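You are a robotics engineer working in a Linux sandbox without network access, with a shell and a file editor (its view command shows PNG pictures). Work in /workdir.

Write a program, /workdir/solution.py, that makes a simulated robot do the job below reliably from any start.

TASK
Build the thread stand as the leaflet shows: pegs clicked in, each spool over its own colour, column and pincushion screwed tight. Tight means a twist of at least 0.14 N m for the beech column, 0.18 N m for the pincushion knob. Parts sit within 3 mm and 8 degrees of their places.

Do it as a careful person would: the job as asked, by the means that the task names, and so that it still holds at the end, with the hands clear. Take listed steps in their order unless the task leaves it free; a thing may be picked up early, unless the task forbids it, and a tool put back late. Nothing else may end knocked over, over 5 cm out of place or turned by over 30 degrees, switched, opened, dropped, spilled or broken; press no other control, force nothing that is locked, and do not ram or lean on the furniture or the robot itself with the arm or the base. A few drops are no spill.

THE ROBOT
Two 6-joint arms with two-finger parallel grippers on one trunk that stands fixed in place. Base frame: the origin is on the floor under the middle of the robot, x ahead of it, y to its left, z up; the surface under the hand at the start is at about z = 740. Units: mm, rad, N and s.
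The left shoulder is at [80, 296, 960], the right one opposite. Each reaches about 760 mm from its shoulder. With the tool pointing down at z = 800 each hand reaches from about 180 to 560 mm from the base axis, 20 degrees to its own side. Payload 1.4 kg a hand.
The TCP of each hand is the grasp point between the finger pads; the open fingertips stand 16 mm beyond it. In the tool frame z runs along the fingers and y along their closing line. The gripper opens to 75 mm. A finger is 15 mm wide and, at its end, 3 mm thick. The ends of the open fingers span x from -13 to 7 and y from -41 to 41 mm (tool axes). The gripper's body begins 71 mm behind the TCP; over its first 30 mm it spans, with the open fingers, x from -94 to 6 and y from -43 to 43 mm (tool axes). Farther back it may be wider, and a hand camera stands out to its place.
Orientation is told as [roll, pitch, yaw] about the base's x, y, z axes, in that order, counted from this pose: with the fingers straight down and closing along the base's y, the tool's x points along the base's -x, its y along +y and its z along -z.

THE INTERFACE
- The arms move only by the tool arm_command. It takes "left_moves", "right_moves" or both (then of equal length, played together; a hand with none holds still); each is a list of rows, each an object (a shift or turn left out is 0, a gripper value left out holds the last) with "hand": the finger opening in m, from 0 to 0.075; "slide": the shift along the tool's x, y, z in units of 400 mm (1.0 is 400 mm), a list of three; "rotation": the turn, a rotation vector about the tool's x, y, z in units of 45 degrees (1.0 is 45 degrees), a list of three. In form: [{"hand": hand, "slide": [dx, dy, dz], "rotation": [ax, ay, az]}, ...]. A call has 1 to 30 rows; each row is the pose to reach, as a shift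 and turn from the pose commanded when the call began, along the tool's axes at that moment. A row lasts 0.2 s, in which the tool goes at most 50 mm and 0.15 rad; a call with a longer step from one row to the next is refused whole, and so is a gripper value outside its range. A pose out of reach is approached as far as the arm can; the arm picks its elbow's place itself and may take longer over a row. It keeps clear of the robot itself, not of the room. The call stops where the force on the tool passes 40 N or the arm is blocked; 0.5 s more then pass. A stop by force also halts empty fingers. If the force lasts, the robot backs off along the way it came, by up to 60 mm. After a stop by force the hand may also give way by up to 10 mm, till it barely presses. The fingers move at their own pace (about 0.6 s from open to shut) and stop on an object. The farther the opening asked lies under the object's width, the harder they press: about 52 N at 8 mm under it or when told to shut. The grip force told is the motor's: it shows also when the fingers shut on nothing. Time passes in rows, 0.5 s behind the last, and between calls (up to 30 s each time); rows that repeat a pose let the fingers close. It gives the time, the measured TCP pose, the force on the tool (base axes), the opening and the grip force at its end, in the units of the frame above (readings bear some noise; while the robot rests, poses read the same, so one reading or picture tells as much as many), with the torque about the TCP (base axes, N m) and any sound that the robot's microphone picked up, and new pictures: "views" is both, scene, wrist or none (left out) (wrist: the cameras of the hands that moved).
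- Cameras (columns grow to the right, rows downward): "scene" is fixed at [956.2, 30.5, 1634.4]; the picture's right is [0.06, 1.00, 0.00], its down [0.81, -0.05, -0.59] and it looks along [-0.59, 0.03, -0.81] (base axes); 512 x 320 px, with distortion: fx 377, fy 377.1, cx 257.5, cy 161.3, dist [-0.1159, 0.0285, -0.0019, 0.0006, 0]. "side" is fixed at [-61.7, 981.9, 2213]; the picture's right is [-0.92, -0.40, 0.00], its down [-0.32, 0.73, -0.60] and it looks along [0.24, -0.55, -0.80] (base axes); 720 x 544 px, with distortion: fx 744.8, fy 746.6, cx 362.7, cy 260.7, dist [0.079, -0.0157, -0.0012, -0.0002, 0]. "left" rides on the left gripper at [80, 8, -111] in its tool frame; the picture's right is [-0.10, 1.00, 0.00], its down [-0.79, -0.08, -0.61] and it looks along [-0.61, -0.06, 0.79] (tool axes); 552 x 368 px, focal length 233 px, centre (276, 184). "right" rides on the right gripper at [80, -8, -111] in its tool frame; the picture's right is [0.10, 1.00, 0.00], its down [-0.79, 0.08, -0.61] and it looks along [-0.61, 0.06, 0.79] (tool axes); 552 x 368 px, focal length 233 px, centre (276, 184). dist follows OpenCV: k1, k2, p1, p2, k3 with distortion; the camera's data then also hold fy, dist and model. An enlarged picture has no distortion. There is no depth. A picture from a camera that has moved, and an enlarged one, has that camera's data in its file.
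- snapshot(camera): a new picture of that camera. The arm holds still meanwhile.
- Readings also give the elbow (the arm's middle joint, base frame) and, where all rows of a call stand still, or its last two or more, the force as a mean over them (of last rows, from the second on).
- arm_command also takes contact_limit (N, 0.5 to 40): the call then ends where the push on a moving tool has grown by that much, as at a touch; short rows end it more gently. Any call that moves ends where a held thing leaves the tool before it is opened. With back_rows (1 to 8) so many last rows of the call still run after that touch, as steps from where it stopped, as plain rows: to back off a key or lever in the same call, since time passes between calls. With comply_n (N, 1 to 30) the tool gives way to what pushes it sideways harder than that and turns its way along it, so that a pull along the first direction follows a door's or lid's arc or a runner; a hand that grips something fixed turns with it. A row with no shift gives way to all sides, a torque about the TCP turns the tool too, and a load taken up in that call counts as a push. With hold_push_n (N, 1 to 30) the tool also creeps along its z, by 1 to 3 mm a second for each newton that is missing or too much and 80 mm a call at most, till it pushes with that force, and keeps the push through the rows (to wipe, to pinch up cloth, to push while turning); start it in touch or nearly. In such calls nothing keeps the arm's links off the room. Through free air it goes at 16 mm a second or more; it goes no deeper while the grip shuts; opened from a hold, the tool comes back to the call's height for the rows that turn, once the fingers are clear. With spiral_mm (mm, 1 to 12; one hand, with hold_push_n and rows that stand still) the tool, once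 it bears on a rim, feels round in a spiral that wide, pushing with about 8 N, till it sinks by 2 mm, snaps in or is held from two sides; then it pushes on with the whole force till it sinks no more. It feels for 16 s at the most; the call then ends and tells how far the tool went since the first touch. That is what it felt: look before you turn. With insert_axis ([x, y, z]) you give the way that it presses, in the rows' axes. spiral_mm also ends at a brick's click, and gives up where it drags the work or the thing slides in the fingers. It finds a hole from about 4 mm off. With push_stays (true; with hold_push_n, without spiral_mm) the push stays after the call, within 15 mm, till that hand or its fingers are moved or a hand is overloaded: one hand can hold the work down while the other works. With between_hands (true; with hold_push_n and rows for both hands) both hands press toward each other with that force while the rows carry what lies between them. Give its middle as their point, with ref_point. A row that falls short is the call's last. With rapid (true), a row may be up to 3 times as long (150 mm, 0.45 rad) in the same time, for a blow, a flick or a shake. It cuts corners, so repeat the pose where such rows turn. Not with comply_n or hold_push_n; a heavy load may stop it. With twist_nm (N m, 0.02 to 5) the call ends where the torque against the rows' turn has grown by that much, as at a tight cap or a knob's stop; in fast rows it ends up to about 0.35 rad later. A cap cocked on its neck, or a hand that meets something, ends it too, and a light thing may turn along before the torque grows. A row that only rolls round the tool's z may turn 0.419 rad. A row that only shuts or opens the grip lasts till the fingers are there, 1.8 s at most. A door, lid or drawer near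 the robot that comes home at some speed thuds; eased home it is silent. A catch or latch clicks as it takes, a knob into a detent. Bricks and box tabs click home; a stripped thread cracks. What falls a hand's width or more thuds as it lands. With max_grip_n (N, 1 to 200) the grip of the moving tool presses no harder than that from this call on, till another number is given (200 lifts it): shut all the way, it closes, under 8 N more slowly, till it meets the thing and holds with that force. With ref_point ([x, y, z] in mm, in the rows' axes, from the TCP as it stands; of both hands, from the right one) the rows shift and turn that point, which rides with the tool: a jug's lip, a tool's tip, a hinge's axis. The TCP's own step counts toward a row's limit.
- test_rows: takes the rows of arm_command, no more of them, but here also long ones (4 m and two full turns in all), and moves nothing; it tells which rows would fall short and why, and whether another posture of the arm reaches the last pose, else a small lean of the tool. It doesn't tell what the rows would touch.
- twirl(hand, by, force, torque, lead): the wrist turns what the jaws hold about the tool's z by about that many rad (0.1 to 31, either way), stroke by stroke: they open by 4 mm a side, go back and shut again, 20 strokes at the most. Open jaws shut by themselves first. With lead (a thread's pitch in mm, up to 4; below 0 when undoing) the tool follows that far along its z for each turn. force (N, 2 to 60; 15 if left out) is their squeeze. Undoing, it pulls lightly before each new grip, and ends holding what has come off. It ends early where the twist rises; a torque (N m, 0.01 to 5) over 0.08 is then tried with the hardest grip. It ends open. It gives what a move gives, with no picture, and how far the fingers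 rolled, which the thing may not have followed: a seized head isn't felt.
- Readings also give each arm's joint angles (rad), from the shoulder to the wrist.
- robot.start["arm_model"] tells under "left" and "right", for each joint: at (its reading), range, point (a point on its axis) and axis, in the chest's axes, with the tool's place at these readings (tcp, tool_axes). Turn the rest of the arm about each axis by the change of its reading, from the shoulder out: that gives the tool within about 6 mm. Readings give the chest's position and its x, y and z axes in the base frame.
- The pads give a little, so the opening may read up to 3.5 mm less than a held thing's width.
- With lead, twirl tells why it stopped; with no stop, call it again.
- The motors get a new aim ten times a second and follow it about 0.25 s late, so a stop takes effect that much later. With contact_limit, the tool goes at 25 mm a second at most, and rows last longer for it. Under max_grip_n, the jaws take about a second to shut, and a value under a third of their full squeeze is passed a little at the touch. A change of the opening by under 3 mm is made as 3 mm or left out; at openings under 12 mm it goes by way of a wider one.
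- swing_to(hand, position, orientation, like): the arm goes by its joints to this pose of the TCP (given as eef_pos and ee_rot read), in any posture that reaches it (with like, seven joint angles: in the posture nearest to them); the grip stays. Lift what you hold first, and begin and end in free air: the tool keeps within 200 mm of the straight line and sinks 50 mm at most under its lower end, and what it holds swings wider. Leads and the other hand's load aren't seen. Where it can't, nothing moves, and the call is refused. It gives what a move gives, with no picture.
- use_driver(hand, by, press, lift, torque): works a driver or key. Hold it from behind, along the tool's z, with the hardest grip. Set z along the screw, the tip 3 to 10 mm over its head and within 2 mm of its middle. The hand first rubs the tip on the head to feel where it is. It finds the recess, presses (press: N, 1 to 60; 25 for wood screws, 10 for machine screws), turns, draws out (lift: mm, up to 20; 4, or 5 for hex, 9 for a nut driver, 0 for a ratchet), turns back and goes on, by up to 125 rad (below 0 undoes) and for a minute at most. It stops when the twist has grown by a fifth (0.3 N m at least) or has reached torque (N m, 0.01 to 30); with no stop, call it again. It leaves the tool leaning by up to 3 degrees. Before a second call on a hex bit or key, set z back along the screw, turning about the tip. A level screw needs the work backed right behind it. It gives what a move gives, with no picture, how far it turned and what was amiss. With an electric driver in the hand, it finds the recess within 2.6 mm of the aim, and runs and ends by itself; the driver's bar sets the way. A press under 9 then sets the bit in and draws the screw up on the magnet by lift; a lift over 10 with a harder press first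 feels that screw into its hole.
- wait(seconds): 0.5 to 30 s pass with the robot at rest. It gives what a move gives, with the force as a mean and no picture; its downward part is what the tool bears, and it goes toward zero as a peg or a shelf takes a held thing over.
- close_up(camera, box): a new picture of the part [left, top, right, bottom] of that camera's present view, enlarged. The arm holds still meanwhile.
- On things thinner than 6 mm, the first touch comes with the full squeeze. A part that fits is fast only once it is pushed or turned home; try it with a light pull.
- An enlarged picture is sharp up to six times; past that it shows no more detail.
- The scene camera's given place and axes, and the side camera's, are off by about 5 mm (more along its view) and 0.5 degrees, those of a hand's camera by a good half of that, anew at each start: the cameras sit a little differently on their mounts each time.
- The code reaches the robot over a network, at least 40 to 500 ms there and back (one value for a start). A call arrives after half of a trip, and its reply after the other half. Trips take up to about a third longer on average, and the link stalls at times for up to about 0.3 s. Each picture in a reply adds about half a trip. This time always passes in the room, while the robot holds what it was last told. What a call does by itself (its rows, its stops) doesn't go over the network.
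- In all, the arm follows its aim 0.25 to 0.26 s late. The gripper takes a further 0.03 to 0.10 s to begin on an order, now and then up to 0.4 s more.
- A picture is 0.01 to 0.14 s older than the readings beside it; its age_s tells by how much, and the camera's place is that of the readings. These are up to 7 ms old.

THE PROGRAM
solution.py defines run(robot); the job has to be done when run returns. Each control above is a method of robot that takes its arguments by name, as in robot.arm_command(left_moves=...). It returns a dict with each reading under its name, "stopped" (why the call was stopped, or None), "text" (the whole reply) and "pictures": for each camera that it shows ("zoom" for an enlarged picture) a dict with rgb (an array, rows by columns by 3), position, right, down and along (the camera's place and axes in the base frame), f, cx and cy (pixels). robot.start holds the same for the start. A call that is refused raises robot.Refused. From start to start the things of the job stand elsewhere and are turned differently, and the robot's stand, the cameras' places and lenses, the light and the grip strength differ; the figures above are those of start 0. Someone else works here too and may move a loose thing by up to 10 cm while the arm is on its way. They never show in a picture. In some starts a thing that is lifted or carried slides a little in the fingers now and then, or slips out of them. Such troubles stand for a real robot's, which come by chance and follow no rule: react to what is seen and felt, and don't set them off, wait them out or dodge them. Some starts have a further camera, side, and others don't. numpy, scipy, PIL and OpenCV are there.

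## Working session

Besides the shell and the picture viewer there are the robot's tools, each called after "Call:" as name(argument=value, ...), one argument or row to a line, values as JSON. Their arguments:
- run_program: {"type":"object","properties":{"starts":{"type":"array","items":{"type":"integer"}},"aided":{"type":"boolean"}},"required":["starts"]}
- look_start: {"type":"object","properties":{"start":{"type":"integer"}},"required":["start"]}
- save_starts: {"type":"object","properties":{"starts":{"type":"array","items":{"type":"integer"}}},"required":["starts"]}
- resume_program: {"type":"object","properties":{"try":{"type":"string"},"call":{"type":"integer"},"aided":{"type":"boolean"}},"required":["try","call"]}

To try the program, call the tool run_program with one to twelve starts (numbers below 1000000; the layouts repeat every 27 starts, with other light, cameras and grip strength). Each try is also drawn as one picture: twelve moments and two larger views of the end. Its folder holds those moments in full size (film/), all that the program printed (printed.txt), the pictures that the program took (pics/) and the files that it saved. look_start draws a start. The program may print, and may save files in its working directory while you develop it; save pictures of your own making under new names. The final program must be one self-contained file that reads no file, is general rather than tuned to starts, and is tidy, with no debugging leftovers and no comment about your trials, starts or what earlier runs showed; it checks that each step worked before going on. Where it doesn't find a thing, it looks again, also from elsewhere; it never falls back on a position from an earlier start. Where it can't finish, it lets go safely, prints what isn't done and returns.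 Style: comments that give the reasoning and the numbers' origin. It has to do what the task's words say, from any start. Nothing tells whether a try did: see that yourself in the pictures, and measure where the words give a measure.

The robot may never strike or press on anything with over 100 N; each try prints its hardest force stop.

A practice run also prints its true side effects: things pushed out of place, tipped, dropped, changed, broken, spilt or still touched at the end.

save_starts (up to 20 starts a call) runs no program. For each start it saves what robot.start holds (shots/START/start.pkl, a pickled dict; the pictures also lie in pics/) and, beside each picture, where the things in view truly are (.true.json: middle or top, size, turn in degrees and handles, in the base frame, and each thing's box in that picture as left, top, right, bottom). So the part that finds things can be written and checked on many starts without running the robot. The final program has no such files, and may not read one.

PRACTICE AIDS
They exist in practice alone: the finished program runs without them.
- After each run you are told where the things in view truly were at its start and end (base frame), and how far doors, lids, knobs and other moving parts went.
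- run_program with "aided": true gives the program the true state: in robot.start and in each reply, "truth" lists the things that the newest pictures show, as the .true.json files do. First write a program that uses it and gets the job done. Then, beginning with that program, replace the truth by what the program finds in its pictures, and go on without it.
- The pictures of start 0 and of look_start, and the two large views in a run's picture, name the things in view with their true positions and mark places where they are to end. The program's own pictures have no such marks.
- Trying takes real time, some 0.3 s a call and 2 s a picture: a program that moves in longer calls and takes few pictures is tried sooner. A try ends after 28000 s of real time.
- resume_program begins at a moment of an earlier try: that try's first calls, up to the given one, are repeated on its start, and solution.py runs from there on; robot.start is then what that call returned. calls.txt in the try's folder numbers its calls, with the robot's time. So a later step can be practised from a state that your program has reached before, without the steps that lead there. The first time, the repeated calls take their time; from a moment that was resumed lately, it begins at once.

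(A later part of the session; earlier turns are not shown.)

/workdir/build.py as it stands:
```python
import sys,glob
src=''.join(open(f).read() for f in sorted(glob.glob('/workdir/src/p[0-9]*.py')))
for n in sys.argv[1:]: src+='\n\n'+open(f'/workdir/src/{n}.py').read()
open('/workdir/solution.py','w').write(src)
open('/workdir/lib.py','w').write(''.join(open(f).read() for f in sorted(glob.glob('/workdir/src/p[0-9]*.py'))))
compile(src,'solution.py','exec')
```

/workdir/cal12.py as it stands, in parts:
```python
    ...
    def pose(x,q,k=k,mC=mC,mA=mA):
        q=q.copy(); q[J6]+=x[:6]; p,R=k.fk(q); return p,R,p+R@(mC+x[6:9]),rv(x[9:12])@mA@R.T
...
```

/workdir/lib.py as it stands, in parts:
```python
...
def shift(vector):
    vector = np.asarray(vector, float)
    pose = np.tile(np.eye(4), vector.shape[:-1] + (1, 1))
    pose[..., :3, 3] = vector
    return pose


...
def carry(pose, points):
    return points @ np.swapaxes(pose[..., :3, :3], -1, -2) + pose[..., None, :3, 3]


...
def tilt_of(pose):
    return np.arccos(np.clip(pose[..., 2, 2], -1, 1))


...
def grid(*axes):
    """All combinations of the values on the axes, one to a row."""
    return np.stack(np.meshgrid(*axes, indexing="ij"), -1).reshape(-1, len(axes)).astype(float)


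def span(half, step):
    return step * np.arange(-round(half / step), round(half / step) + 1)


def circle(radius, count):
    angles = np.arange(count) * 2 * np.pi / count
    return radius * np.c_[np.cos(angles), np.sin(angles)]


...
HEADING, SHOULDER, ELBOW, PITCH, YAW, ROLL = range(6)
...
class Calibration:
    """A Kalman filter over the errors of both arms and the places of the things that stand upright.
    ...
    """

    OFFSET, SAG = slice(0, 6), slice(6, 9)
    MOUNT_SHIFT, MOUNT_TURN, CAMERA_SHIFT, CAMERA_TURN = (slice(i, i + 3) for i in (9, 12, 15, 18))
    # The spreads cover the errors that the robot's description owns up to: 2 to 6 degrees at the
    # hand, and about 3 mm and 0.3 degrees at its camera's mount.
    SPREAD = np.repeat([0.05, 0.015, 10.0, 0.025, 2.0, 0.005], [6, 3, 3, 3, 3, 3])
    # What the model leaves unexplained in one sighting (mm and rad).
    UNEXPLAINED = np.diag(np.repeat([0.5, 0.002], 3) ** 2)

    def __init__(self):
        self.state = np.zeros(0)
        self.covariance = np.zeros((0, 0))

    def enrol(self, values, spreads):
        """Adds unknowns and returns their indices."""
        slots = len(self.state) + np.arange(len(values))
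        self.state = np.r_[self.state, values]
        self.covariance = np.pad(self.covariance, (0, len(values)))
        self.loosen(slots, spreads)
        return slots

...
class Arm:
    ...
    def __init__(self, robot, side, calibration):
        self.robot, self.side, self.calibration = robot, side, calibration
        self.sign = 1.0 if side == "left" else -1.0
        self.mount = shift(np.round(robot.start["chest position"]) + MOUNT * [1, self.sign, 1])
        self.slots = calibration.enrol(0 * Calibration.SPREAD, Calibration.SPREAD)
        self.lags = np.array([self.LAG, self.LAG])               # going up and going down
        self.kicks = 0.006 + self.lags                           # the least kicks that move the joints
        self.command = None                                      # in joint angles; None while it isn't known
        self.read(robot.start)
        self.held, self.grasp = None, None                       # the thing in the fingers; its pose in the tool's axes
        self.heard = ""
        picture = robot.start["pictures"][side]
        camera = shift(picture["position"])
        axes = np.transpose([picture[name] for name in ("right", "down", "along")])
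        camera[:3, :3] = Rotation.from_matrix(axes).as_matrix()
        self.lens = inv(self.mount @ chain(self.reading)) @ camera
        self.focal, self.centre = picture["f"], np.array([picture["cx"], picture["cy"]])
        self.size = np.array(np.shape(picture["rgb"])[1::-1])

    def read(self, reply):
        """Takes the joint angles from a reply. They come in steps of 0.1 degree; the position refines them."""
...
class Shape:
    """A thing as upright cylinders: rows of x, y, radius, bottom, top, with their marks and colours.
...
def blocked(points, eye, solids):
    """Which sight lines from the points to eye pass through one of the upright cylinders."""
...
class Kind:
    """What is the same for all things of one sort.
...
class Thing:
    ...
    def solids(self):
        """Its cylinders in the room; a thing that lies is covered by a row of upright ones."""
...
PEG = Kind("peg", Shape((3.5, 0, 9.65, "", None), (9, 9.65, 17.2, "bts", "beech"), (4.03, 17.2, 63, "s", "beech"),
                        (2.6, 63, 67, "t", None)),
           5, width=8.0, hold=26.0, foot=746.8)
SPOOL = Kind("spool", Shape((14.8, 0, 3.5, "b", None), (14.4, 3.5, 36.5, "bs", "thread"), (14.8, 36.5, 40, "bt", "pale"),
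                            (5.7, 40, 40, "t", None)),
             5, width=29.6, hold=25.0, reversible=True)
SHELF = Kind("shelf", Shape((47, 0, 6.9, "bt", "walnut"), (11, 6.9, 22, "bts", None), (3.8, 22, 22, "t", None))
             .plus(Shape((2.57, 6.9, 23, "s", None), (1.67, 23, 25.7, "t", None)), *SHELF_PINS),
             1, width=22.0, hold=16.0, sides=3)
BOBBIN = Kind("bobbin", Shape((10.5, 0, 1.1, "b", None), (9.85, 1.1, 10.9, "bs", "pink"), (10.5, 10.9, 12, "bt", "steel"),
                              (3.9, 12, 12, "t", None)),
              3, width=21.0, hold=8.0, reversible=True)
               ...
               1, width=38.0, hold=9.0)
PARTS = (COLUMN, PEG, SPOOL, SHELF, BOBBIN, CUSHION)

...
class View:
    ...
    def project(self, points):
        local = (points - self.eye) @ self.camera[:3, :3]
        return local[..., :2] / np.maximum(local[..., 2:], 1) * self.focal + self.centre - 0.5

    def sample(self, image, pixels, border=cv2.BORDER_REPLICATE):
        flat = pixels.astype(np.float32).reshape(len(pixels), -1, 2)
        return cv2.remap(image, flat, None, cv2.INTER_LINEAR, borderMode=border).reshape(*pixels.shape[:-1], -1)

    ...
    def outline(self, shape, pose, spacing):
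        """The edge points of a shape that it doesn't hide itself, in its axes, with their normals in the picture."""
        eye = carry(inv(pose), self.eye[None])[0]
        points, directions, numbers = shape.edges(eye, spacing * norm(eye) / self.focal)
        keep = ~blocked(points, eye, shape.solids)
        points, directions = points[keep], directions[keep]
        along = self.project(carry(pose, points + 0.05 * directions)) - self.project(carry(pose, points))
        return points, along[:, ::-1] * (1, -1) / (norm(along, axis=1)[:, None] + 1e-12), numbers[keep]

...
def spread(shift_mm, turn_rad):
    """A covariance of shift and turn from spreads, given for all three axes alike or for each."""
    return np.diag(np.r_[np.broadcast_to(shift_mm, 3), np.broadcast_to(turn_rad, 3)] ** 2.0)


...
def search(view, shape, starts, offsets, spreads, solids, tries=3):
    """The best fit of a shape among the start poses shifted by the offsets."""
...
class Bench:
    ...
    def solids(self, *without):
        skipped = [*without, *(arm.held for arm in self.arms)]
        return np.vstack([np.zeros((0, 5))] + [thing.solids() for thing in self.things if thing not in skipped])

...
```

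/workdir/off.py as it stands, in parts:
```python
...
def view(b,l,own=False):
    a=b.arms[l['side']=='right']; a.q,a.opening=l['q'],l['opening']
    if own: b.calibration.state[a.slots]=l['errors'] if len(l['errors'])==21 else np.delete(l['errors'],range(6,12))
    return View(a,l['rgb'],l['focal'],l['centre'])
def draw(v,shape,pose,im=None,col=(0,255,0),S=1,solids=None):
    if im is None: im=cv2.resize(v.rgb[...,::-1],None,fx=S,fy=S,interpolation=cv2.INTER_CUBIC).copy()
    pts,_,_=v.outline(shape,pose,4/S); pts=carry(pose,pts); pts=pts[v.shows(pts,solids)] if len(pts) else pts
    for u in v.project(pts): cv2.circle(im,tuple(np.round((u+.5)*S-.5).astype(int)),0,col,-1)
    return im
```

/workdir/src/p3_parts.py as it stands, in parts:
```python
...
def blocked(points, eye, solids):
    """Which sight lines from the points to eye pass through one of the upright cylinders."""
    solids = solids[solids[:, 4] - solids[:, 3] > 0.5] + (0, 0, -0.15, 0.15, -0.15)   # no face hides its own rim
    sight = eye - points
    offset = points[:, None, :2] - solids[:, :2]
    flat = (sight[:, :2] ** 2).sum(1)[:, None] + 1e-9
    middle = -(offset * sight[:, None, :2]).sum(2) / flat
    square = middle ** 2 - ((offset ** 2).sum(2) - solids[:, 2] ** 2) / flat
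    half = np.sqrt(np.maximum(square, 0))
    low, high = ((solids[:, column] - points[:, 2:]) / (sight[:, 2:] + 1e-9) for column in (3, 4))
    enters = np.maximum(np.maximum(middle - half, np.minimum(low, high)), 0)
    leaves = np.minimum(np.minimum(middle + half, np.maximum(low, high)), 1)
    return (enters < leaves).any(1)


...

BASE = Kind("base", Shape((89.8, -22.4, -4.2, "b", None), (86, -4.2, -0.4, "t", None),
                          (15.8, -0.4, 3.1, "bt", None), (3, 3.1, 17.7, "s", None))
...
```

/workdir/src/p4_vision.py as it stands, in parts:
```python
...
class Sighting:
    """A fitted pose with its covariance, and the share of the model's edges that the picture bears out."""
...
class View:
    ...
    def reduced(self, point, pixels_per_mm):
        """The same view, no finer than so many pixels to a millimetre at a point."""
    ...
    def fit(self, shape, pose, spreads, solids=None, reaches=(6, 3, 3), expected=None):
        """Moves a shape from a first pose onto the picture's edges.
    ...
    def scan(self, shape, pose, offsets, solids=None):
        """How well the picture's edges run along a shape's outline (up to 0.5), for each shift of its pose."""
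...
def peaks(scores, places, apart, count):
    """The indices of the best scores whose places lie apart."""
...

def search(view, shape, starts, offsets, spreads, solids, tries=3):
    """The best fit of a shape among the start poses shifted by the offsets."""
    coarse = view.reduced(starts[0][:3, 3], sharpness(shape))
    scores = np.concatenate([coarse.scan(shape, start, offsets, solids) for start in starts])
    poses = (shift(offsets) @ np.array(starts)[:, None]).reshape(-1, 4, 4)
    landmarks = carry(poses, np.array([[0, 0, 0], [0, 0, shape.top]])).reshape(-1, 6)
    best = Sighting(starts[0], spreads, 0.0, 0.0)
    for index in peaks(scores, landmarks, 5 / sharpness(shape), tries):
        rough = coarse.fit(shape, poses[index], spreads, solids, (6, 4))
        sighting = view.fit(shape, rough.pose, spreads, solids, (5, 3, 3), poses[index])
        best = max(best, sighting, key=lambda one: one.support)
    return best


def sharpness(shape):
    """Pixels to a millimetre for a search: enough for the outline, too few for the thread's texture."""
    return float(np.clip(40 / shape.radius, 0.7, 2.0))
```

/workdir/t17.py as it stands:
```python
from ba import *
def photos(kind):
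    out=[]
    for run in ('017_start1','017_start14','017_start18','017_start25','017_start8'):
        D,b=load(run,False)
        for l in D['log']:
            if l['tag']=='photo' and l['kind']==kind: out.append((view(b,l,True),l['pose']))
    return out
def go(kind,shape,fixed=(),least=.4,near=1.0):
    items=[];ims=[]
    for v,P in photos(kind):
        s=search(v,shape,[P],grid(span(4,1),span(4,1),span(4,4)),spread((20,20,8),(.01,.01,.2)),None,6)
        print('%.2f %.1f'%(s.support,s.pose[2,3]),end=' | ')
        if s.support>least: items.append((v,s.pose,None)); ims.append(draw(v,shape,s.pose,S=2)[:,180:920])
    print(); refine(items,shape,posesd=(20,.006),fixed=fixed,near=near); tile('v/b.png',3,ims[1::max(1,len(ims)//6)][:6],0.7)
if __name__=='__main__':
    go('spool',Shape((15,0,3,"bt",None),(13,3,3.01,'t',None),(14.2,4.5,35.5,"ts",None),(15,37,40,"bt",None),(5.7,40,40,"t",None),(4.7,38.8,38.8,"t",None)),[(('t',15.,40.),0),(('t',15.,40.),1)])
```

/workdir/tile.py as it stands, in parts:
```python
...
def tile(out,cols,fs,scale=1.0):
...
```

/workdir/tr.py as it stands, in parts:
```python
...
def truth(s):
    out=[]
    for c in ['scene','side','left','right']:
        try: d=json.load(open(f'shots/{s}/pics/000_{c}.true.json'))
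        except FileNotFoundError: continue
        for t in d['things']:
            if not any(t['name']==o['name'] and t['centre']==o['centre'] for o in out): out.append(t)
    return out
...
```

View /workdir/v/a.png

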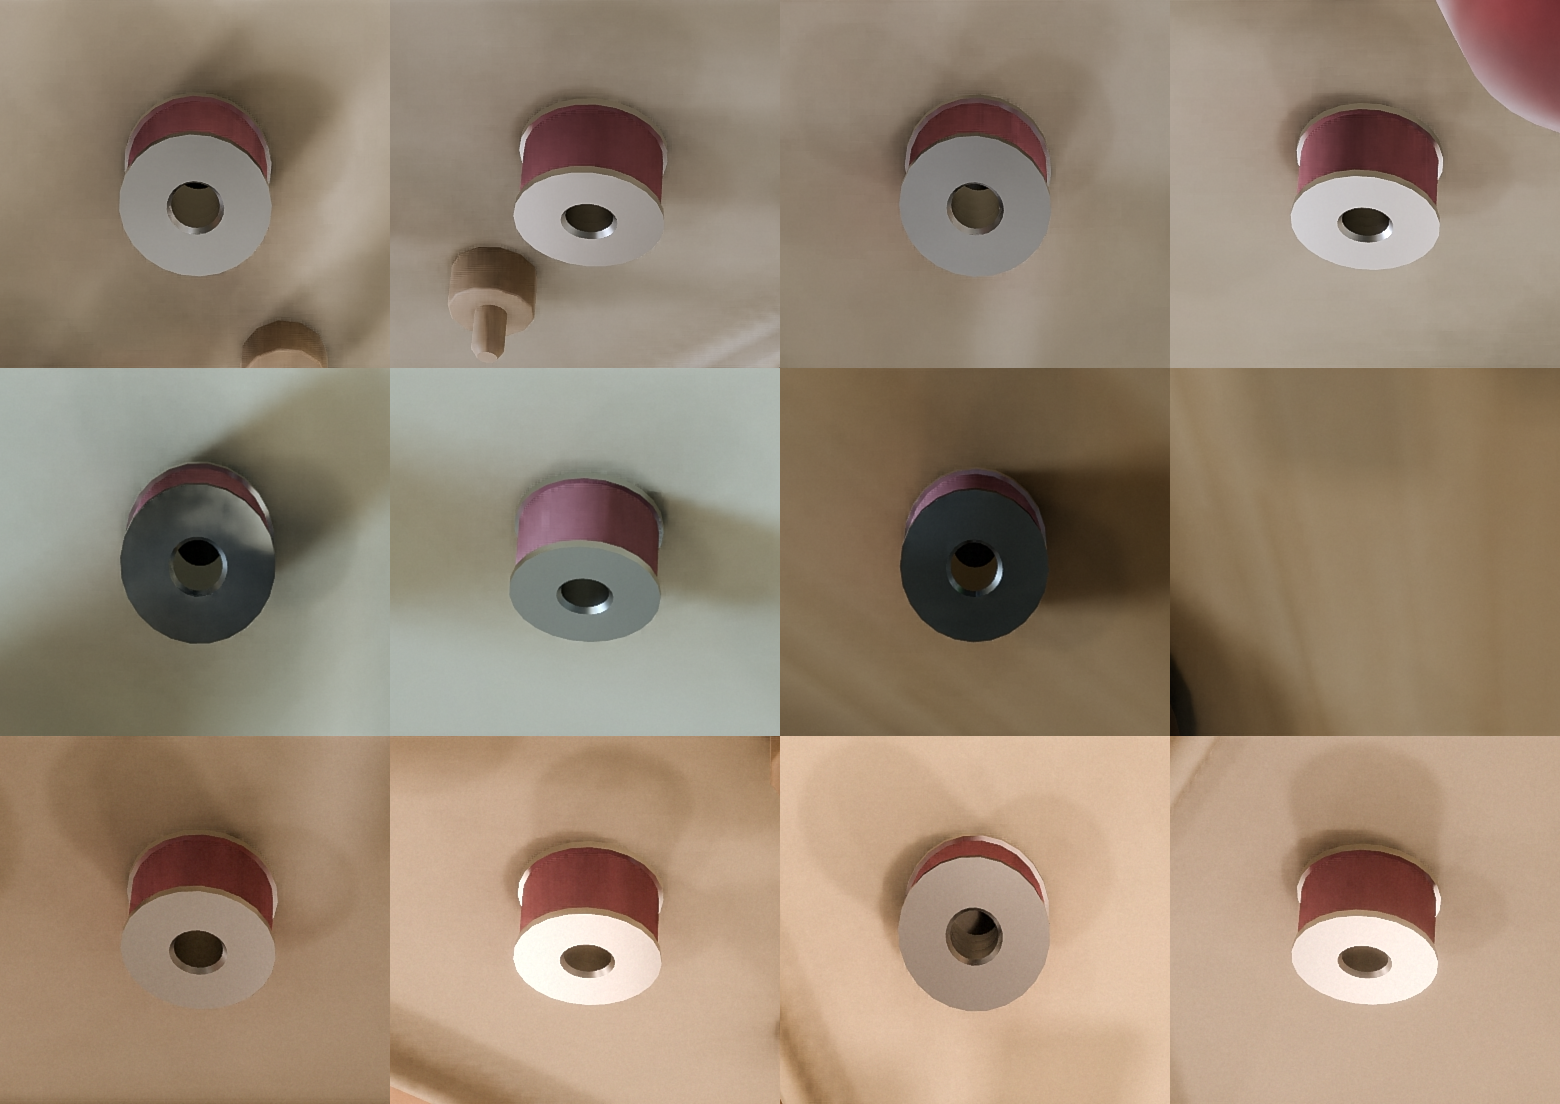

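View /workdir/v/b.png

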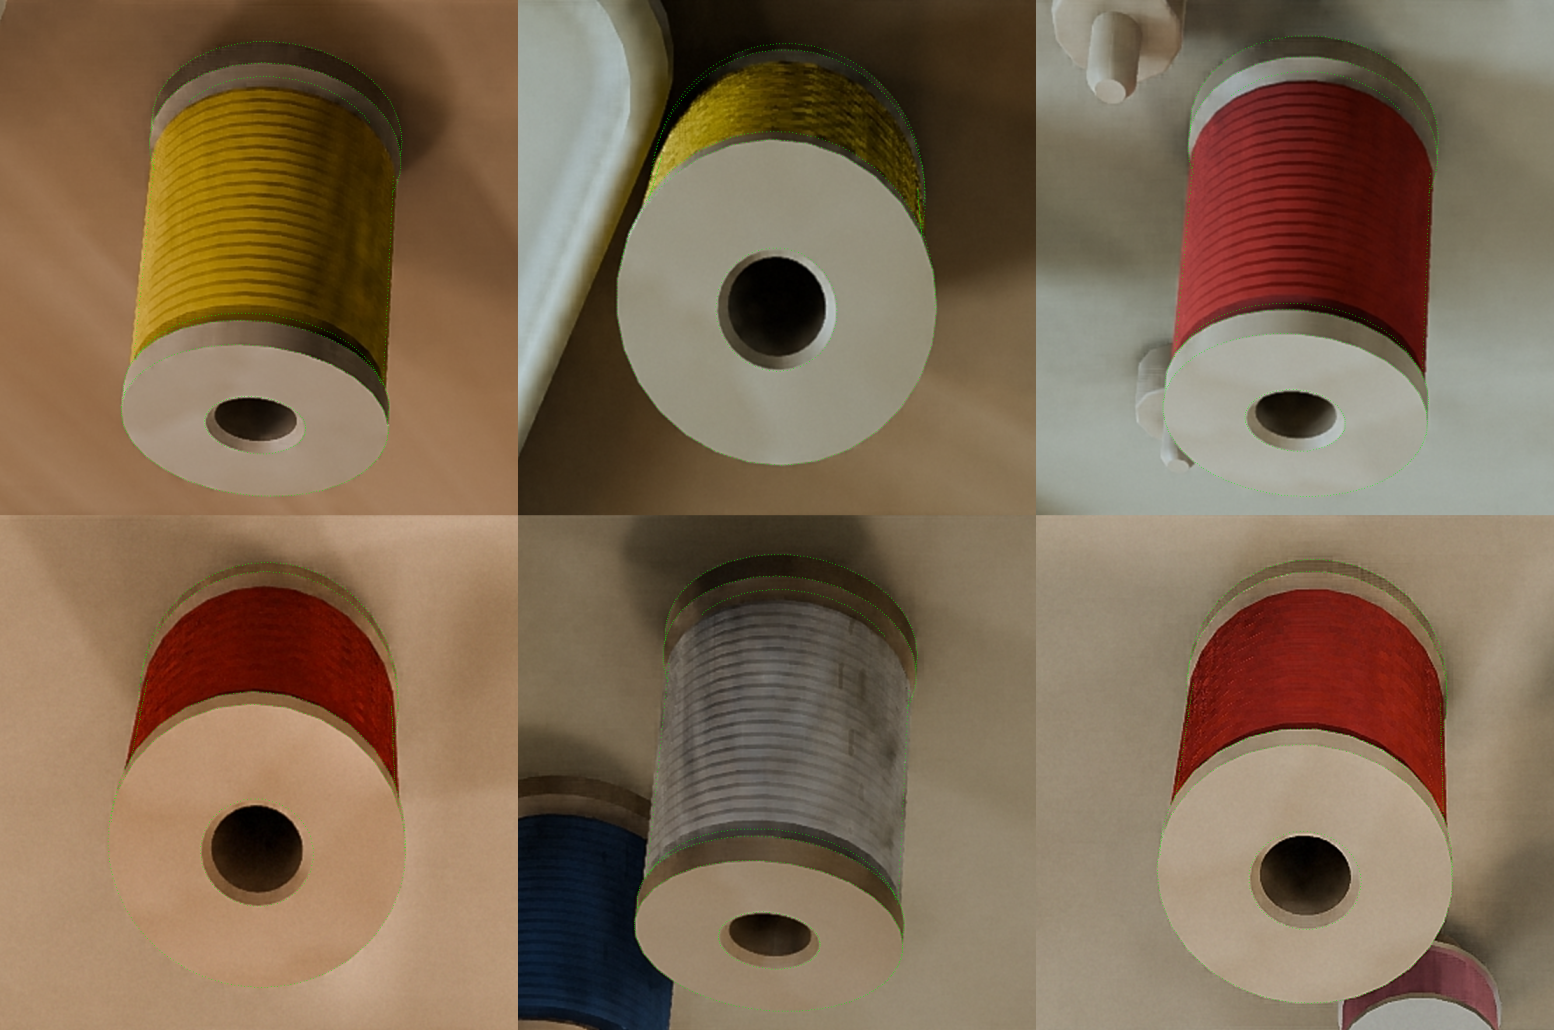

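```bash
cd /workdir && cat > t18.py <<'EOF'
from t17 import *
go('spool',Shape((14.95,0,3,"bt",None),(14.4,5.2,35,"bs",None),(14.95,37,38.9,"b",None),(14.95,40,40,"t",None),(5.55,40,40,"t",None),(4.7,39,39,"t",None)),[(('t',14.95,40.),0),(('t',14.95,40.),1)])
go('bobbin',Shape((10.45,0,1,"bt",None),(9.7,1.8,10.5,"bs",None),(10.45,11,11.2,"b",None),(10.45,12,12,"t",None),(3.9,12,12,"t",None),(3.1,11.2,11.2,"t",None)),[(('t',10.45,12.),0),(('t',10.45,12.),1)],near=.7)
import shutil; shutil.copy('v/b.png','v/a.png')
go('pincushion',Shape((20,0,16,"bts",None),(18,16,30,"",None)),[(('b',20,0.),1)],.3)
EOF
python3 t18.py
```

```text
0.68 740.2 | 0.58 739.0 | 0.43 744.2 | 0.54 744.7 | 0.60 740.6 | 0.29 741.3 | 0.53 743.0 | 0.53 743.3 | 0.65 740.8 | 0.65 740.7 | 0.44 743.5 | 0.55 741.6 | 0.62 742.4 | 0.57 742.6 | 0.63 741.8 | 0.55 741.9 | 0.55 746.4 | 0.50 745.7 | 0.58 744.1 | 0.60 743.3 | 
b r  14.95 z   0.00 -> r  14.91±0.02 z  -0.02±0.06  n 1269 sup 0.75
t r  14.95 z   3.00 -> r  14.94±0.02 z   3.00±0.06  n 1387 sup 0.75
b r  14.40 z   5.20 -> r  14.39±0.02 z   5.65±0.06  n 1208 sup 0.68
s r  14.40 z   5.20 -> r  14.50±0.02  n 966 sup 0.85
b r  14.95 z  37.00 -> r  14.95±0.02 z  36.95±0.03  n 1286 sup 0.91
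t r   4.70 z  39.00 -> r   4.57±0.01 z  39.07±0.03  n 778 sup 0.85
t r   5.55 z  40.00 -> r   5.52±0.01 z  40.05±0.02  n 922 sup 0.77
t r  14.95 z  40.00 -> r  14.95±0.00 z  40.00±0.00  n 2500 sup 0.78
0.48 745.5 | 0.48 745.1 | 0.46 747.3 | 0.56 745.3 | 0.45 745.0 | 0.47 746.7 | 0.42 741.0 | 0.00 743.9 | 0.45 748.0 | 0.49 740.2 | 0.39 743.6 | 0.53 741.4 | 0.46 750.9 | 0.56 750.9 | 0.43 743.3 | 0.14 743.9 | 0.44 741.2 | 0.57 740.2 | 0.40 748.6 | 0.55 746.9 | 
b r  10.45 z   0.00 -> r  10.44±0.02 z   0.03±0.04  n 952 sup 0.60
t r  10.45 z   1.00 -> r  10.50±0.02 z   1.09±0.03  n 1031 sup 0.82
s r   9.70 z   1.80 -> r   9.85±0.03  n 296 sup 0.44
b r   9.70 z   1.80 -> r   9.91±0.02 z   1.80±0.07  n 832 sup 0.32
b r  10.45 z  11.00 -> r  10.51±0.01 z  11.11±0.03  n 1700 sup 0.51
t r   3.10 z  11.20 -> r   3.26±0.02 z  11.38±0.03  n 497 sup 0.60
t r   3.90 z  12.00 -> r   3.91±0.01 z  12.04±0.03  n 627 sup 0.88
t r  10.45 z  12.00 -> r  10.45±0.00 z  12.00±0.00  n 1700 sup 0.87
0.64 748.4 | 0.51 739.1 | 0.66 745.5 | 0.50 746.8 | 0.57 745.3 | 0.34 742.7 | 0.55 745.2 | 0.46 737.2 | 0.52 749.6 | 0.49 739.8 | 
s r  20.00 z   0.00 -> r  19.99±0.38  n 292 sup 0.70
b r  20.00 z   0.00 -> r  20.07±0.38 z   0.00±0.00  n 816 sup 0.66
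t r  20.00 z  16.00 -> r  20.02±0.38 z  15.92±0.31  n 1024 sup 0.67
```

View /workdir/v/b.png

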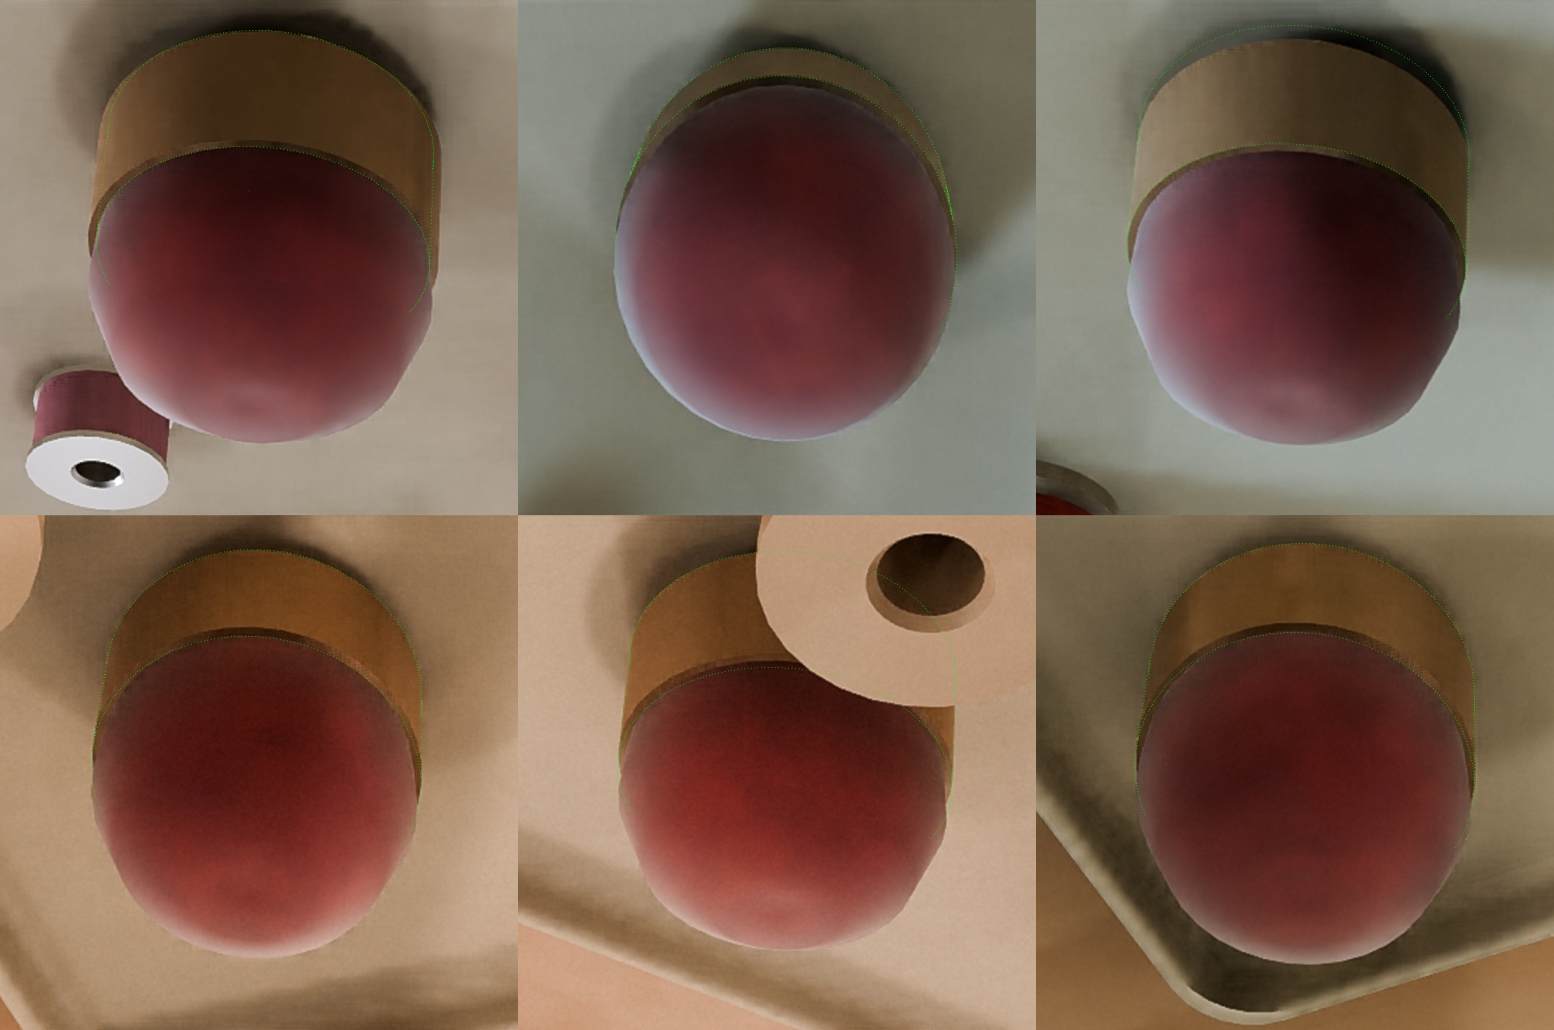

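```bash
cd /workdir && cat > t19.py <<'EOF'
from t17 import *
shape=Shape((20,0,14,"bts",None),(18.8,14,14,"t",None),(18.5,14,26,"",None))
go('pincushion',shape,[(('b',20,0.),1),(('b',20,0.),0)],.45)
prof=[]
zs=np.arange(14,42,1.)
for v,P in photos('pincushion'):
    s=search(v,shape,[P],grid(span(4,1),span(4,1),span(4,4)),spread((20,20,8),(.005,.005,.2)),None,6)
    if s.support<.5: continue
    im=cv2.GaussianBlur(v.rgb.astype(np.float32)+10,(0,0),1); f=np.log(im[...,0]*im[...,2]/im[...,1]**2)
    m=np.zeros(im.shape[:2],np.uint8); m[:]=cv2.GC_BGD
    hull=lambda r,z0,z1: cv2.convexHull(np.round(v.project(carry(s.pose,np.vstack([np.c_[circle(r,40),np.full(40,z)] for z in (z0,z1)])))).astype(np.int32))
    cv2.fillConvexPoly(m,hull(23,0,42),int(cv2.GC_PR_BGD)); cv2.fillConvexPoly(m,hull(17,14,28),int(cv2.GC_PR_FGD)); cv2.fillConvexPoly(m,hull(19.5,0,18),int(cv2.GC_FGD))
    cv2.grabCut(v.rgb.copy(),m,None,np.zeros((1,65)),np.zeros((1,65)),4,cv2.GC_INIT_WITH_MASK); M=(m%2).astype(np.float32)
    R=np.arange(0,23,.1); row=[]
    for z in zs:
        ok=v.sample(M,v.project(carry(s.pose,(np.c_[circle(1,72),np.zeros(72)][None]*R[:,None,None]+z*Z).reshape(-1,3))).reshape(len(R),72,2))[...,0].min(1)>.5
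        row.append(R[ok].max() if ok.any() else 0)
    prof.append(row); print(np.array(row).round(1))
print(np.c_[zs,np.median(prof,0),np.min(prof,0)].T)
EOF
python3 t19.py
```

```text
0.48 749.3 | 0.63 747.2 | 0.49 746.7 | 0.63 748.5 | 0.55 745.9 | 0.43 743.1 | 0.55 745.9 | 0.61 745.4 | 0.60 749.6 | 0.61 748.1 | 
s r  20.00 z   0.00 -> r  19.97±0.03  n 234 sup 0.84
b r  20.00 z   0.00 -> r  20.00±0.00 z  -0.00±0.00  n 747 sup 0.86
t r  18.80 z  14.00 -> r  18.99±0.03 z  14.09±0.07  n 750 sup 0.68
t r  20.00 z  14.00 -> r  20.03±0.03 z  14.14±0.07  n 906 sup 0.78
[19.9 19.7 19.6 19.5 19.5 19.3 19.2 19.  18.6 18.2 17.8 17.3 16.9 16.4 15.3 13.9 12.6 11.1  9.4  7.8  6.2  4.6  2.9  1.3  0.   0.   0.   0. ]
[19.8 19.7 19.6 19.4 19.4 19.4 19.3 19.  18.5 18.1 17.7 17.4 16.9 16.4 15.7 14.3 12.8 11.3  9.8  8.2  6.7  5.1  3.5  2.   0.5  0.   0.   0. ]
[19.9 19.9 19.6 19.6 19.5 19.5 19.3 18.9 18.5 18.1 17.7 17.3 16.9 16.4 15.9 15.  13.9 12.9 12.  11.  10.1  9.1  8.1  7.   6.   5.   4.   3. ]
[19.9 19.7 19.7 19.6 19.5 19.4 19.3 19.  18.7 18.2 17.7 17.3 16.9 16.4 16.  15.  14.1 13.  12.1 11.2 10.2  9.2  8.1  7.1  6.2  5.2  4.2  3.1]
[19.8 19.7 19.6 19.5 19.4 19.4 19.4 19.  18.6 18.2 17.8 17.3 16.9 16.4 15.9 14.5 13.  11.5 10.   8.5  6.9  5.4  3.9  2.4  0.9  0.   0.   0. ]
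[19.9 19.8 19.6 19.4 19.5 19.4 19.4 19.1 18.5 18.2 17.8 17.3 16.9 16.4 16.  14.8 13.6 12.3 10.7  9.6  8.1  6.8  5.5  4.2  2.8  1.5  0.2  0. ]
[19.9 19.8 19.6 19.6 19.5 19.5 19.4 19.1 18.7 18.3 17.8 17.3 16.9 16.5 16.  14.6 12.9 11.3  9.8  8.1  6.5  4.9  3.3  1.7  0.   0.   0.   0. ]
[[14.  15.  16.  17.  18.  19.  20.  21.  22.  23.  24.  25.  26.  27.  28.  29.  30.  31.  32.  33.  34.  35.  36.  37.  38.  39.  40.  41. ]
 [19.9 19.7 19.6 19.5 19.5 19.4 19.3 19.  18.6 18.2 17.8 17.3 16.9 16.4 15.9 14.6 13.  11.5 10.   8.5  6.9  5.4  3.9  2.4  0.9  0.   0.   0. ]
 [19.8 19.7 19.6 19.4 19.4 19.3 19.2 18.9 18.5 18.1 17.7 17.3 16.9 16.4 15.3 13.9 12.6 11.1  9.4  7.8  6.2  4.6  2.9  1.3  0.   0.   0.   0. ]]
```

```bash
cd /workdir
python3 - <<'EOF'
import re
p='/workdir/src/p3_parts.py'; s=open(p).read()
old=s[s.index('SPOOL = Kind('):s.index('SHELF = Kind(')]
s=s.replace(old,'''SPOOL = Kind("spool", Shape((14.95, 0, 3, "bt", None), (14.45, 5.6, 37, "bs", "thread"), (14.95, 37, 39, "b", None),
                            (14.95, 40, 40, "t", None), (5.52, 40, 40, "t", None), (4.57, 39.05, 39.05, "t", None)),
             5, width=29.0, hold=25.0, reversible=True)
''')
old=s[s.index('BOBBIN = Kind('):s.index('PARTS = (')]
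s=s.replace(old,'''BOBBIN = Kind("bobbin", Shape((10.47, 0, 1.05, "bt", None), (9.85, 1.05, 11.3, "s", "pink"), (10.47, 11.05, 11.05, "t", None),
                              (10.47, 12, 12, "t", None), (3.9, 12, 12, "t", None), (3.25, 11.35, 11.35, "t", None)),
              3, width=21.0, hold=8.0, reversible=True)
CUSHION = Kind("pincushion", Shape((20, 0, 14.1, "bts", "beech"), (19, 14.1, 21, "b", None), (19.4, 18, 35, "d", "velvet")),
               1, width=40.0, hold=9.0)
''')
open(p,'w').write(s)
p='/workdir/src/p4_vision.py'; s=open(p).read()
s=s.replace('''keep = ~blocked(points, eye, shape.solids)''','''keep = ~blocked(points, eye, shape.solids[["d" not in marks for marks in shape.marks]])''')
open(p,'w').write(s)
p='/workdir/src/p2_arm.py'; s=open(p).read()
s=s.replace('''np.repeat([0.5, 0.002], 3) ** 2)''','''np.repeat([1.0, 0.003], 3) ** 2)
    # Nothing shows where the whole scene stands, or how it is turned. So the left arm's mount sets that.
    DATUM = [HEADING, 9, 10, 14]''')
s=s.replace('''        self.slots = calibration.enrol(0 * Calibration.SPREAD, Calibration.SPREAD)
''','''        spreads = Calibration.SPREAD.copy()
        spreads[Calibration.DATUM] *= 0.0 if side == "left" else 1.4
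        self.slots = calibration.enrol(0 * spreads, spreads)
''')
open(p,'w').write(s)
open('/workdir/build.py','w').write('''import sys,glob
src=''.join(open(f).read() for f in sorted(glob.glob('/workdir/src/p[0-9]*.py')))
clean=''.join(l for l in src.splitlines(True) if not l.rstrip().endswith('#dev'))
open('/workdir/lib.py','w').write(clean)
if len(sys.argv)==1: src=clean
for n in sys.argv[1:]: src+='\\n\\n'+open(f'/workdir/src/{n}.py').read()
open('/workdir/solution.py','w').write(src)
compile(src,'solution.py','exec')
''')
EOF
python3 build.py; cat > t18.py <<'EOF'
from t17 import *
import ba
for k in (SPOOL,BOBBIN,CUSHION):
    ims=[]
    for v,P in photos(k.name):
        s=search(v,k.shape,[P],grid(span(4,1),span(4,1),span(4,4)),spread((20,20,8),(.03,.03,.2)),None)
        print('%.2f %.1f %.1f'%(s.support,s.pose[2,3],np.degrees(tilt_of(s.pose))),end=' | '); ims.append(draw(v,k.shape,s.pose,S=2)[:,180:920])
    print()
    if k is not SPOOL: keep=ims[:4] if k is CUSHION else []; globals().setdefault('A',[]).extend(ims[1:5])
tile('v/a.png',4,A,.5)
from tr import truth
for n in ('peg','shelf','column','cotton','pink','base'):
    c=np.array([t['centre'] for s in range(27) for t in truth(s) if n in t['name'] and (n!='peg' or 'spool peg' in t['name'])]); print(n,c.min(0),c.max(0))
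EOF
python3 t18.py
```

```text
0.76 740.4 0.4 | 0.67 739.0 0.2 | 0.57 744.6 0.5 | 0.64 744.7 0.4 | 0.66 740.8 0.2 | 0.43 741.7 0.5 | 0.72 743.3 0.4 | 0.56 743.2 0.4 | 0.75 740.8 0.5 | 0.69 740.7 0.6 | 0.53 743.8 0.3 | 0.58 741.5 0.3 | 0.60 742.2 0.1 | 0.54 742.7 0.3 | 0.70 741.8 0.5 | 0.58 741.9 0.4 | 0.63 746.4 0.6 | 0.62 745.5 0.3 | 0.50 744.2 0.6 | 0.64 743.2 0.3 | 
0.57 745.7 0.5 | 0.33 739.7 2.2 | 0.37 744.4 3.3 | 0.67 745.2 0.3 | 0.52 744.8 0.2 | 0.58 746.7 0.2 | 0.51 740.6 0.3 | 0.00 747.0 0.0 | 0.27 742.6 3.0 | 0.35 735.2 2.3 | 0.48 743.0 0.4 | 0.65 741.3 0.3 | 0.37 747.9 2.5 | 0.35 745.7 2.3 | 0.51 742.9 0.5 | 0.15 744.7 1.1 | 0.53 740.8 0.2 | 0.68 740.1 0.1 | 0.39 747.0 4.3 | 0.33 741.3 2.3 | 
0.44 746.8 0.4 | 0.47 744.9 1.1 | 0.55 746.8 0.0 | 0.67 748.8 0.5 | 0.63 748.2 0.5 | 0.38 742.1 0.7 | 0.68 748.1 0.8 | 0.40 743.9 0.8 | 0.47 746.8 0.6 | 0.46 746.3 0.8 | 
peg [269. 116. 780.] [515. 509. 780.]
shelf [456. 148. 757.] [619. 384. 757.]
column [475. 278. 796.] [636. 515. 796.]
cotton [ 243. -472.  760.] [637.  81. 764.]
pink [ 209. -418.  746.] [658.  64. 758.]
base [311. -93. 760.] [526. 123. 760.]
```

View /workdir/v/a.png

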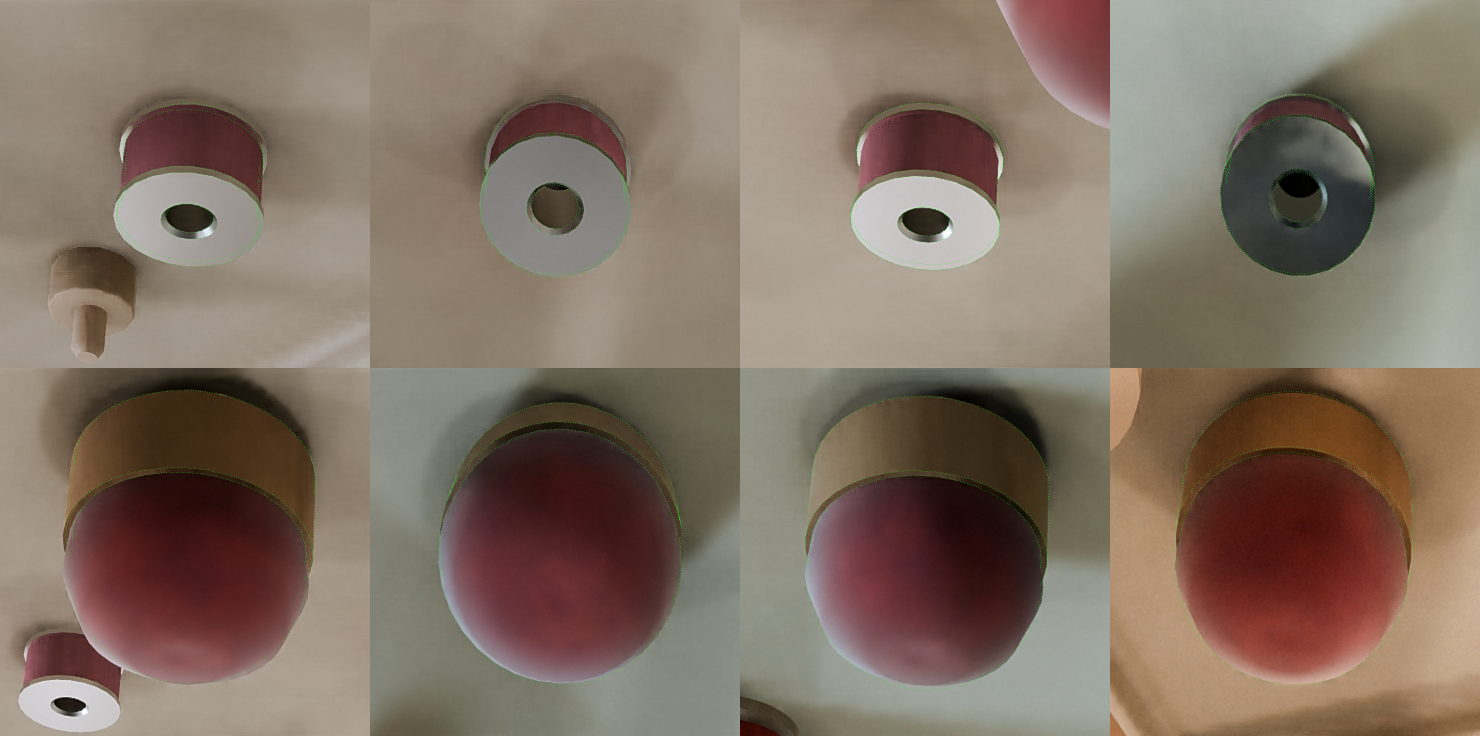

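```bash
cd /workdir && python3 - <<'EOF'
p='/workdir/src/p3_parts.py'; s=open(p).read()
s=s.replace('''(9.85, 1.05, 11.3, "s", "pink"), (10.47, 11.05, 11.05, "t", None),''','''(9.85, 1.05, 11.05, "s", "pink"), (10.47, 11.05, 11.45, "b", None),''')
s=s.replace("solids[solids[:, 4] - solids[:, 3] > 0.5] + (0, 0, -0.15, 0.15, -0.15)","solids[solids[:, 4] > solids[:, 3]] + (0, 0, -0.15, 0.15, -0.15)")
s=s.replace("(86, -4.2, -0.4, \"t\", None)","(86, -4.2, -0.4, \"t\", None)")
open(p,'w').write(s)
p='/workdir/src/p4_vision.py'; s=open(p).read()
old=s[s.index('def search('):s.index('def sharpness(')]
s=s.replace(old,'''def search(view, shape, starts, offsets, spreads, solids, tries=3):
    """The best fit of a shape among the start poses shifted by the offsets."""
    coarse, middling = (view.reduced(starts[0][:3, 3], scale * sharpness(shape)) for scale in (1, 2))
    scores = np.concatenate([coarse.scan(shape, start, offsets, solids) for start in starts])
    poses = (shift(offsets) @ np.array(starts)[:, None]).reshape(-1, 4, 4)
    landmarks = carry(poses, np.array([[0, 0, 0], [0, 0, shape.top]])).reshape(-1, 6)
    best, expected = Sighting(starts[0], spreads, 0.0, 0.0), starts[0]
    for index in peaks(scores, landmarks, 5 / sharpness(shape), tries):
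        rough = coarse.fit(shape, poses[index], spreads, solids, (6, 4))
        sighting = middling.fit(shape, rough.pose, spreads, solids, (4, 3), poses[index])
        if sighting.support > best.support:
            best, expected = sighting, poses[index]
    # A flange has two edges a millimetre apart, and the fit may have settled on the wrong one.
    starts = shift(np.outer((0, -0.8, 0.8), view.camera[:3, 1])) @ best.pose
    return max((view.fit(shape, start, spreads, solids, (5, 3, 3), expected) for start in starts),
               key=lambda sighting: sighting.support)


''')
open(p,'w').write(s)
EOF
python3 build.py; time python3 t18.py | head -3
```

```text
0.73 739.9 0.4 | 0.57 738.7 0.2 | 0.59 744.8 0.6 | 0.69 744.5 0.3 | 0.67 740.8 0.2 | 0.51 742.4 0.5 | 0.72 743.2 0.4 | 0.55 743.0 0.3 | 0.75 740.8 0.5 | 0.69 740.6 0.6 | 0.51 743.1 0.3 | 0.59 741.6 0.3 | 0.67 742.5 0.6 | 0.58 742.6 0.4 | 0.70 741.9 0.5 | 0.55 741.7 0.4 | 0.62 746.4 0.6 | 0.56 745.7 0.3 | 0.63 744.5 0.4 | 0.67 743.1 0.3 | 
0.61 745.7 0.5 | 0.68 745.0 0.3 | 0.58 746.9 0.4 | 0.75 745.3 0.3 | 0.57 744.8 0.2 | 0.64 746.6 0.2 | 0.55 739.4 4.1 | 0.00 737.8 0.0 | 0.64 747.9 1.0 | 0.69 740.3 0.3 | 0.52 743.2 0.3 | 0.69 741.2 0.3 | 0.60 750.7 0.3 | 0.78 750.8 0.4 | 0.55 743.0 0.5 | 0.16 746.0 1.2 | 0.57 740.7 0.1 | 0.76 740.1 0.1 | 0.48 748.2 0.9 | 0.75 746.9 0.7 | 
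0.44 746.7 0.3 | 0.66 747.4 0.5 | 0.55 746.9 0.0 | 0.67 748.9 0.5 | 0.63 748.3 0.5 | 0.41 742.9 0.3 | 0.68 748.1 0.8 | 0.47 744.1 0.7 | 0.55 749.4 0.3 | 0.64 748.4 0.4 | 
real	0m4.802s
user	0m4.676s
sys	0m0.243s
```

```bash
cd /workdir && cat > t20.py <<'EOF'
from t17 import *
rng=np.random.default_rng(0)
for k in (SPOOL,BOBBIN,CUSHION,PEG,SHELF):
    PH=photos(k.name)
    for cap in (3,4.5,20):
        sup=[];sd=[]
        for v,P in PH:
            w=v.reduced(P[:3,3],cap); R=[]
            for i in range(3):
                s=search(w,k.shape,[shift(rng.normal(0,1,3))@P],grid(span(5,1.25),span(5,1.25),span(4,4)),spread((20,20,8),(.03,.03,.2)),None); R.append([*s.pose[:3,3],np.degrees(tilt_of(s.pose)),s.support])
            R=np.array(R)
            if R[:,4].max()>.35: sup.append(R.mean(0)); sd.append(np.ptp(R,axis=0))
        sup=np.array(sup); print(k.name,cap,'sup %.2f min %.2f tilt %.2f z %.1f'%(sup[:,4].mean(),sup[:,4].min(),sup[:,3].mean(),sup[:,2].mean()),'range mean',np.mean(sd,0),'max',np.max(sd,0))
EOF
python3 t20.py
```

```text
spool 3 sup 0.70 min 0.54 tilt 0.41 z 742.8 range mean [0.2  0.1  0.23 0.14 0.01] max [1.94 1.08 2.23 1.47 0.07]
spool 4.5 sup 0.66 min 0.48 tilt 0.38 z 742.7 range mean [0.07 0.07 0.11 0.02 0.02] max [0.34 0.54 0.55 0.07 0.09]
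spool 20 sup 0.62 min 0.46 tilt 0.44 z 742.6 range mean [0.3  0.17 0.3  0.16 0.06] max [2.02 1.01 1.06 1.44 0.16]
bobbin 3 sup 0.60 min 0.48 tilt 0.75 z 744.2 range mean [0.13 0.06 0.28 0.05 0.  ] max [0.76 0.3  2.39 0.2  0.01]
bobbin 4.5 sup 0.62 min 0.43 tilt 0.63 z 744.7 range mean [0.25 0.09 0.49 0.36 0.01] max [1.35 0.75 2.42 2.69 0.08]
bobbin 20 sup 0.63 min 0.48 tilt 0.48 z 744.8 range mean [0.08 0.07 0.12 0.22 0.  ] max [0.84 0.85 1.26 3.73 0.02]
pincushion 3 sup 0.62 min 0.45 tilt 0.43 z 746.6 range mean [0.83 0.5  1.41 0.19 0.06] max [4.37 2.3  7.74 0.8  0.24]
pincushion 4.5 sup 0.59 min 0.44 tilt 0.44 z 747.1 range mean [0.15 0.12 0.16 0.03 0.02] max [0.99 0.93 0.92 0.08 0.16]
pincushion 20 sup 0.54 min 0.36 tilt 0.73 z 746.8 range mean [0.66 0.38 0.69 0.79 0.07] max [2.5  2.14 2.04 3.42 0.26]
peg 3 sup 0.60 min 0.51 tilt 0.37 z 746.4 range mean [1.8  1.07 1.92 0.16 0.01] max [8.03 3.8  7.15 0.59 0.05]
peg 4.5 sup 0.60 min 0.51 tilt 0.59 z 745.8 range mean [0.15 0.14 0.26 0.06 0.  ] max [0.99 1.08 1.22 0.39 0.02]
peg 20 sup 0.61 min 0.51 tilt 0.60 z 745.9 range mean [0.18 0.15 0.34 0.11 0.01] max [0.98 1.08 1.21 0.48 0.03]
shelf 3 sup 0.77 min 0.66 tilt 0.20 z 744.6 range mean [0.   0.   0.01 0.   0.  ] max [0.01 0.01 0.01 0.   0.  ]
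shelf 4.5 sup 0.78 min 0.67 tilt 0.21 z 744.5 range mean [0. 0. 0. 0. 0.] max [0.01 0.   0.01 0.01 0.  ]
shelf 20 sup 0.78 min 0.66 tilt 0.21 z 744.5 range mean [0. 0. 0. 0. 0.] max [0.01 0.   0.01 0.01 0.  ]
```

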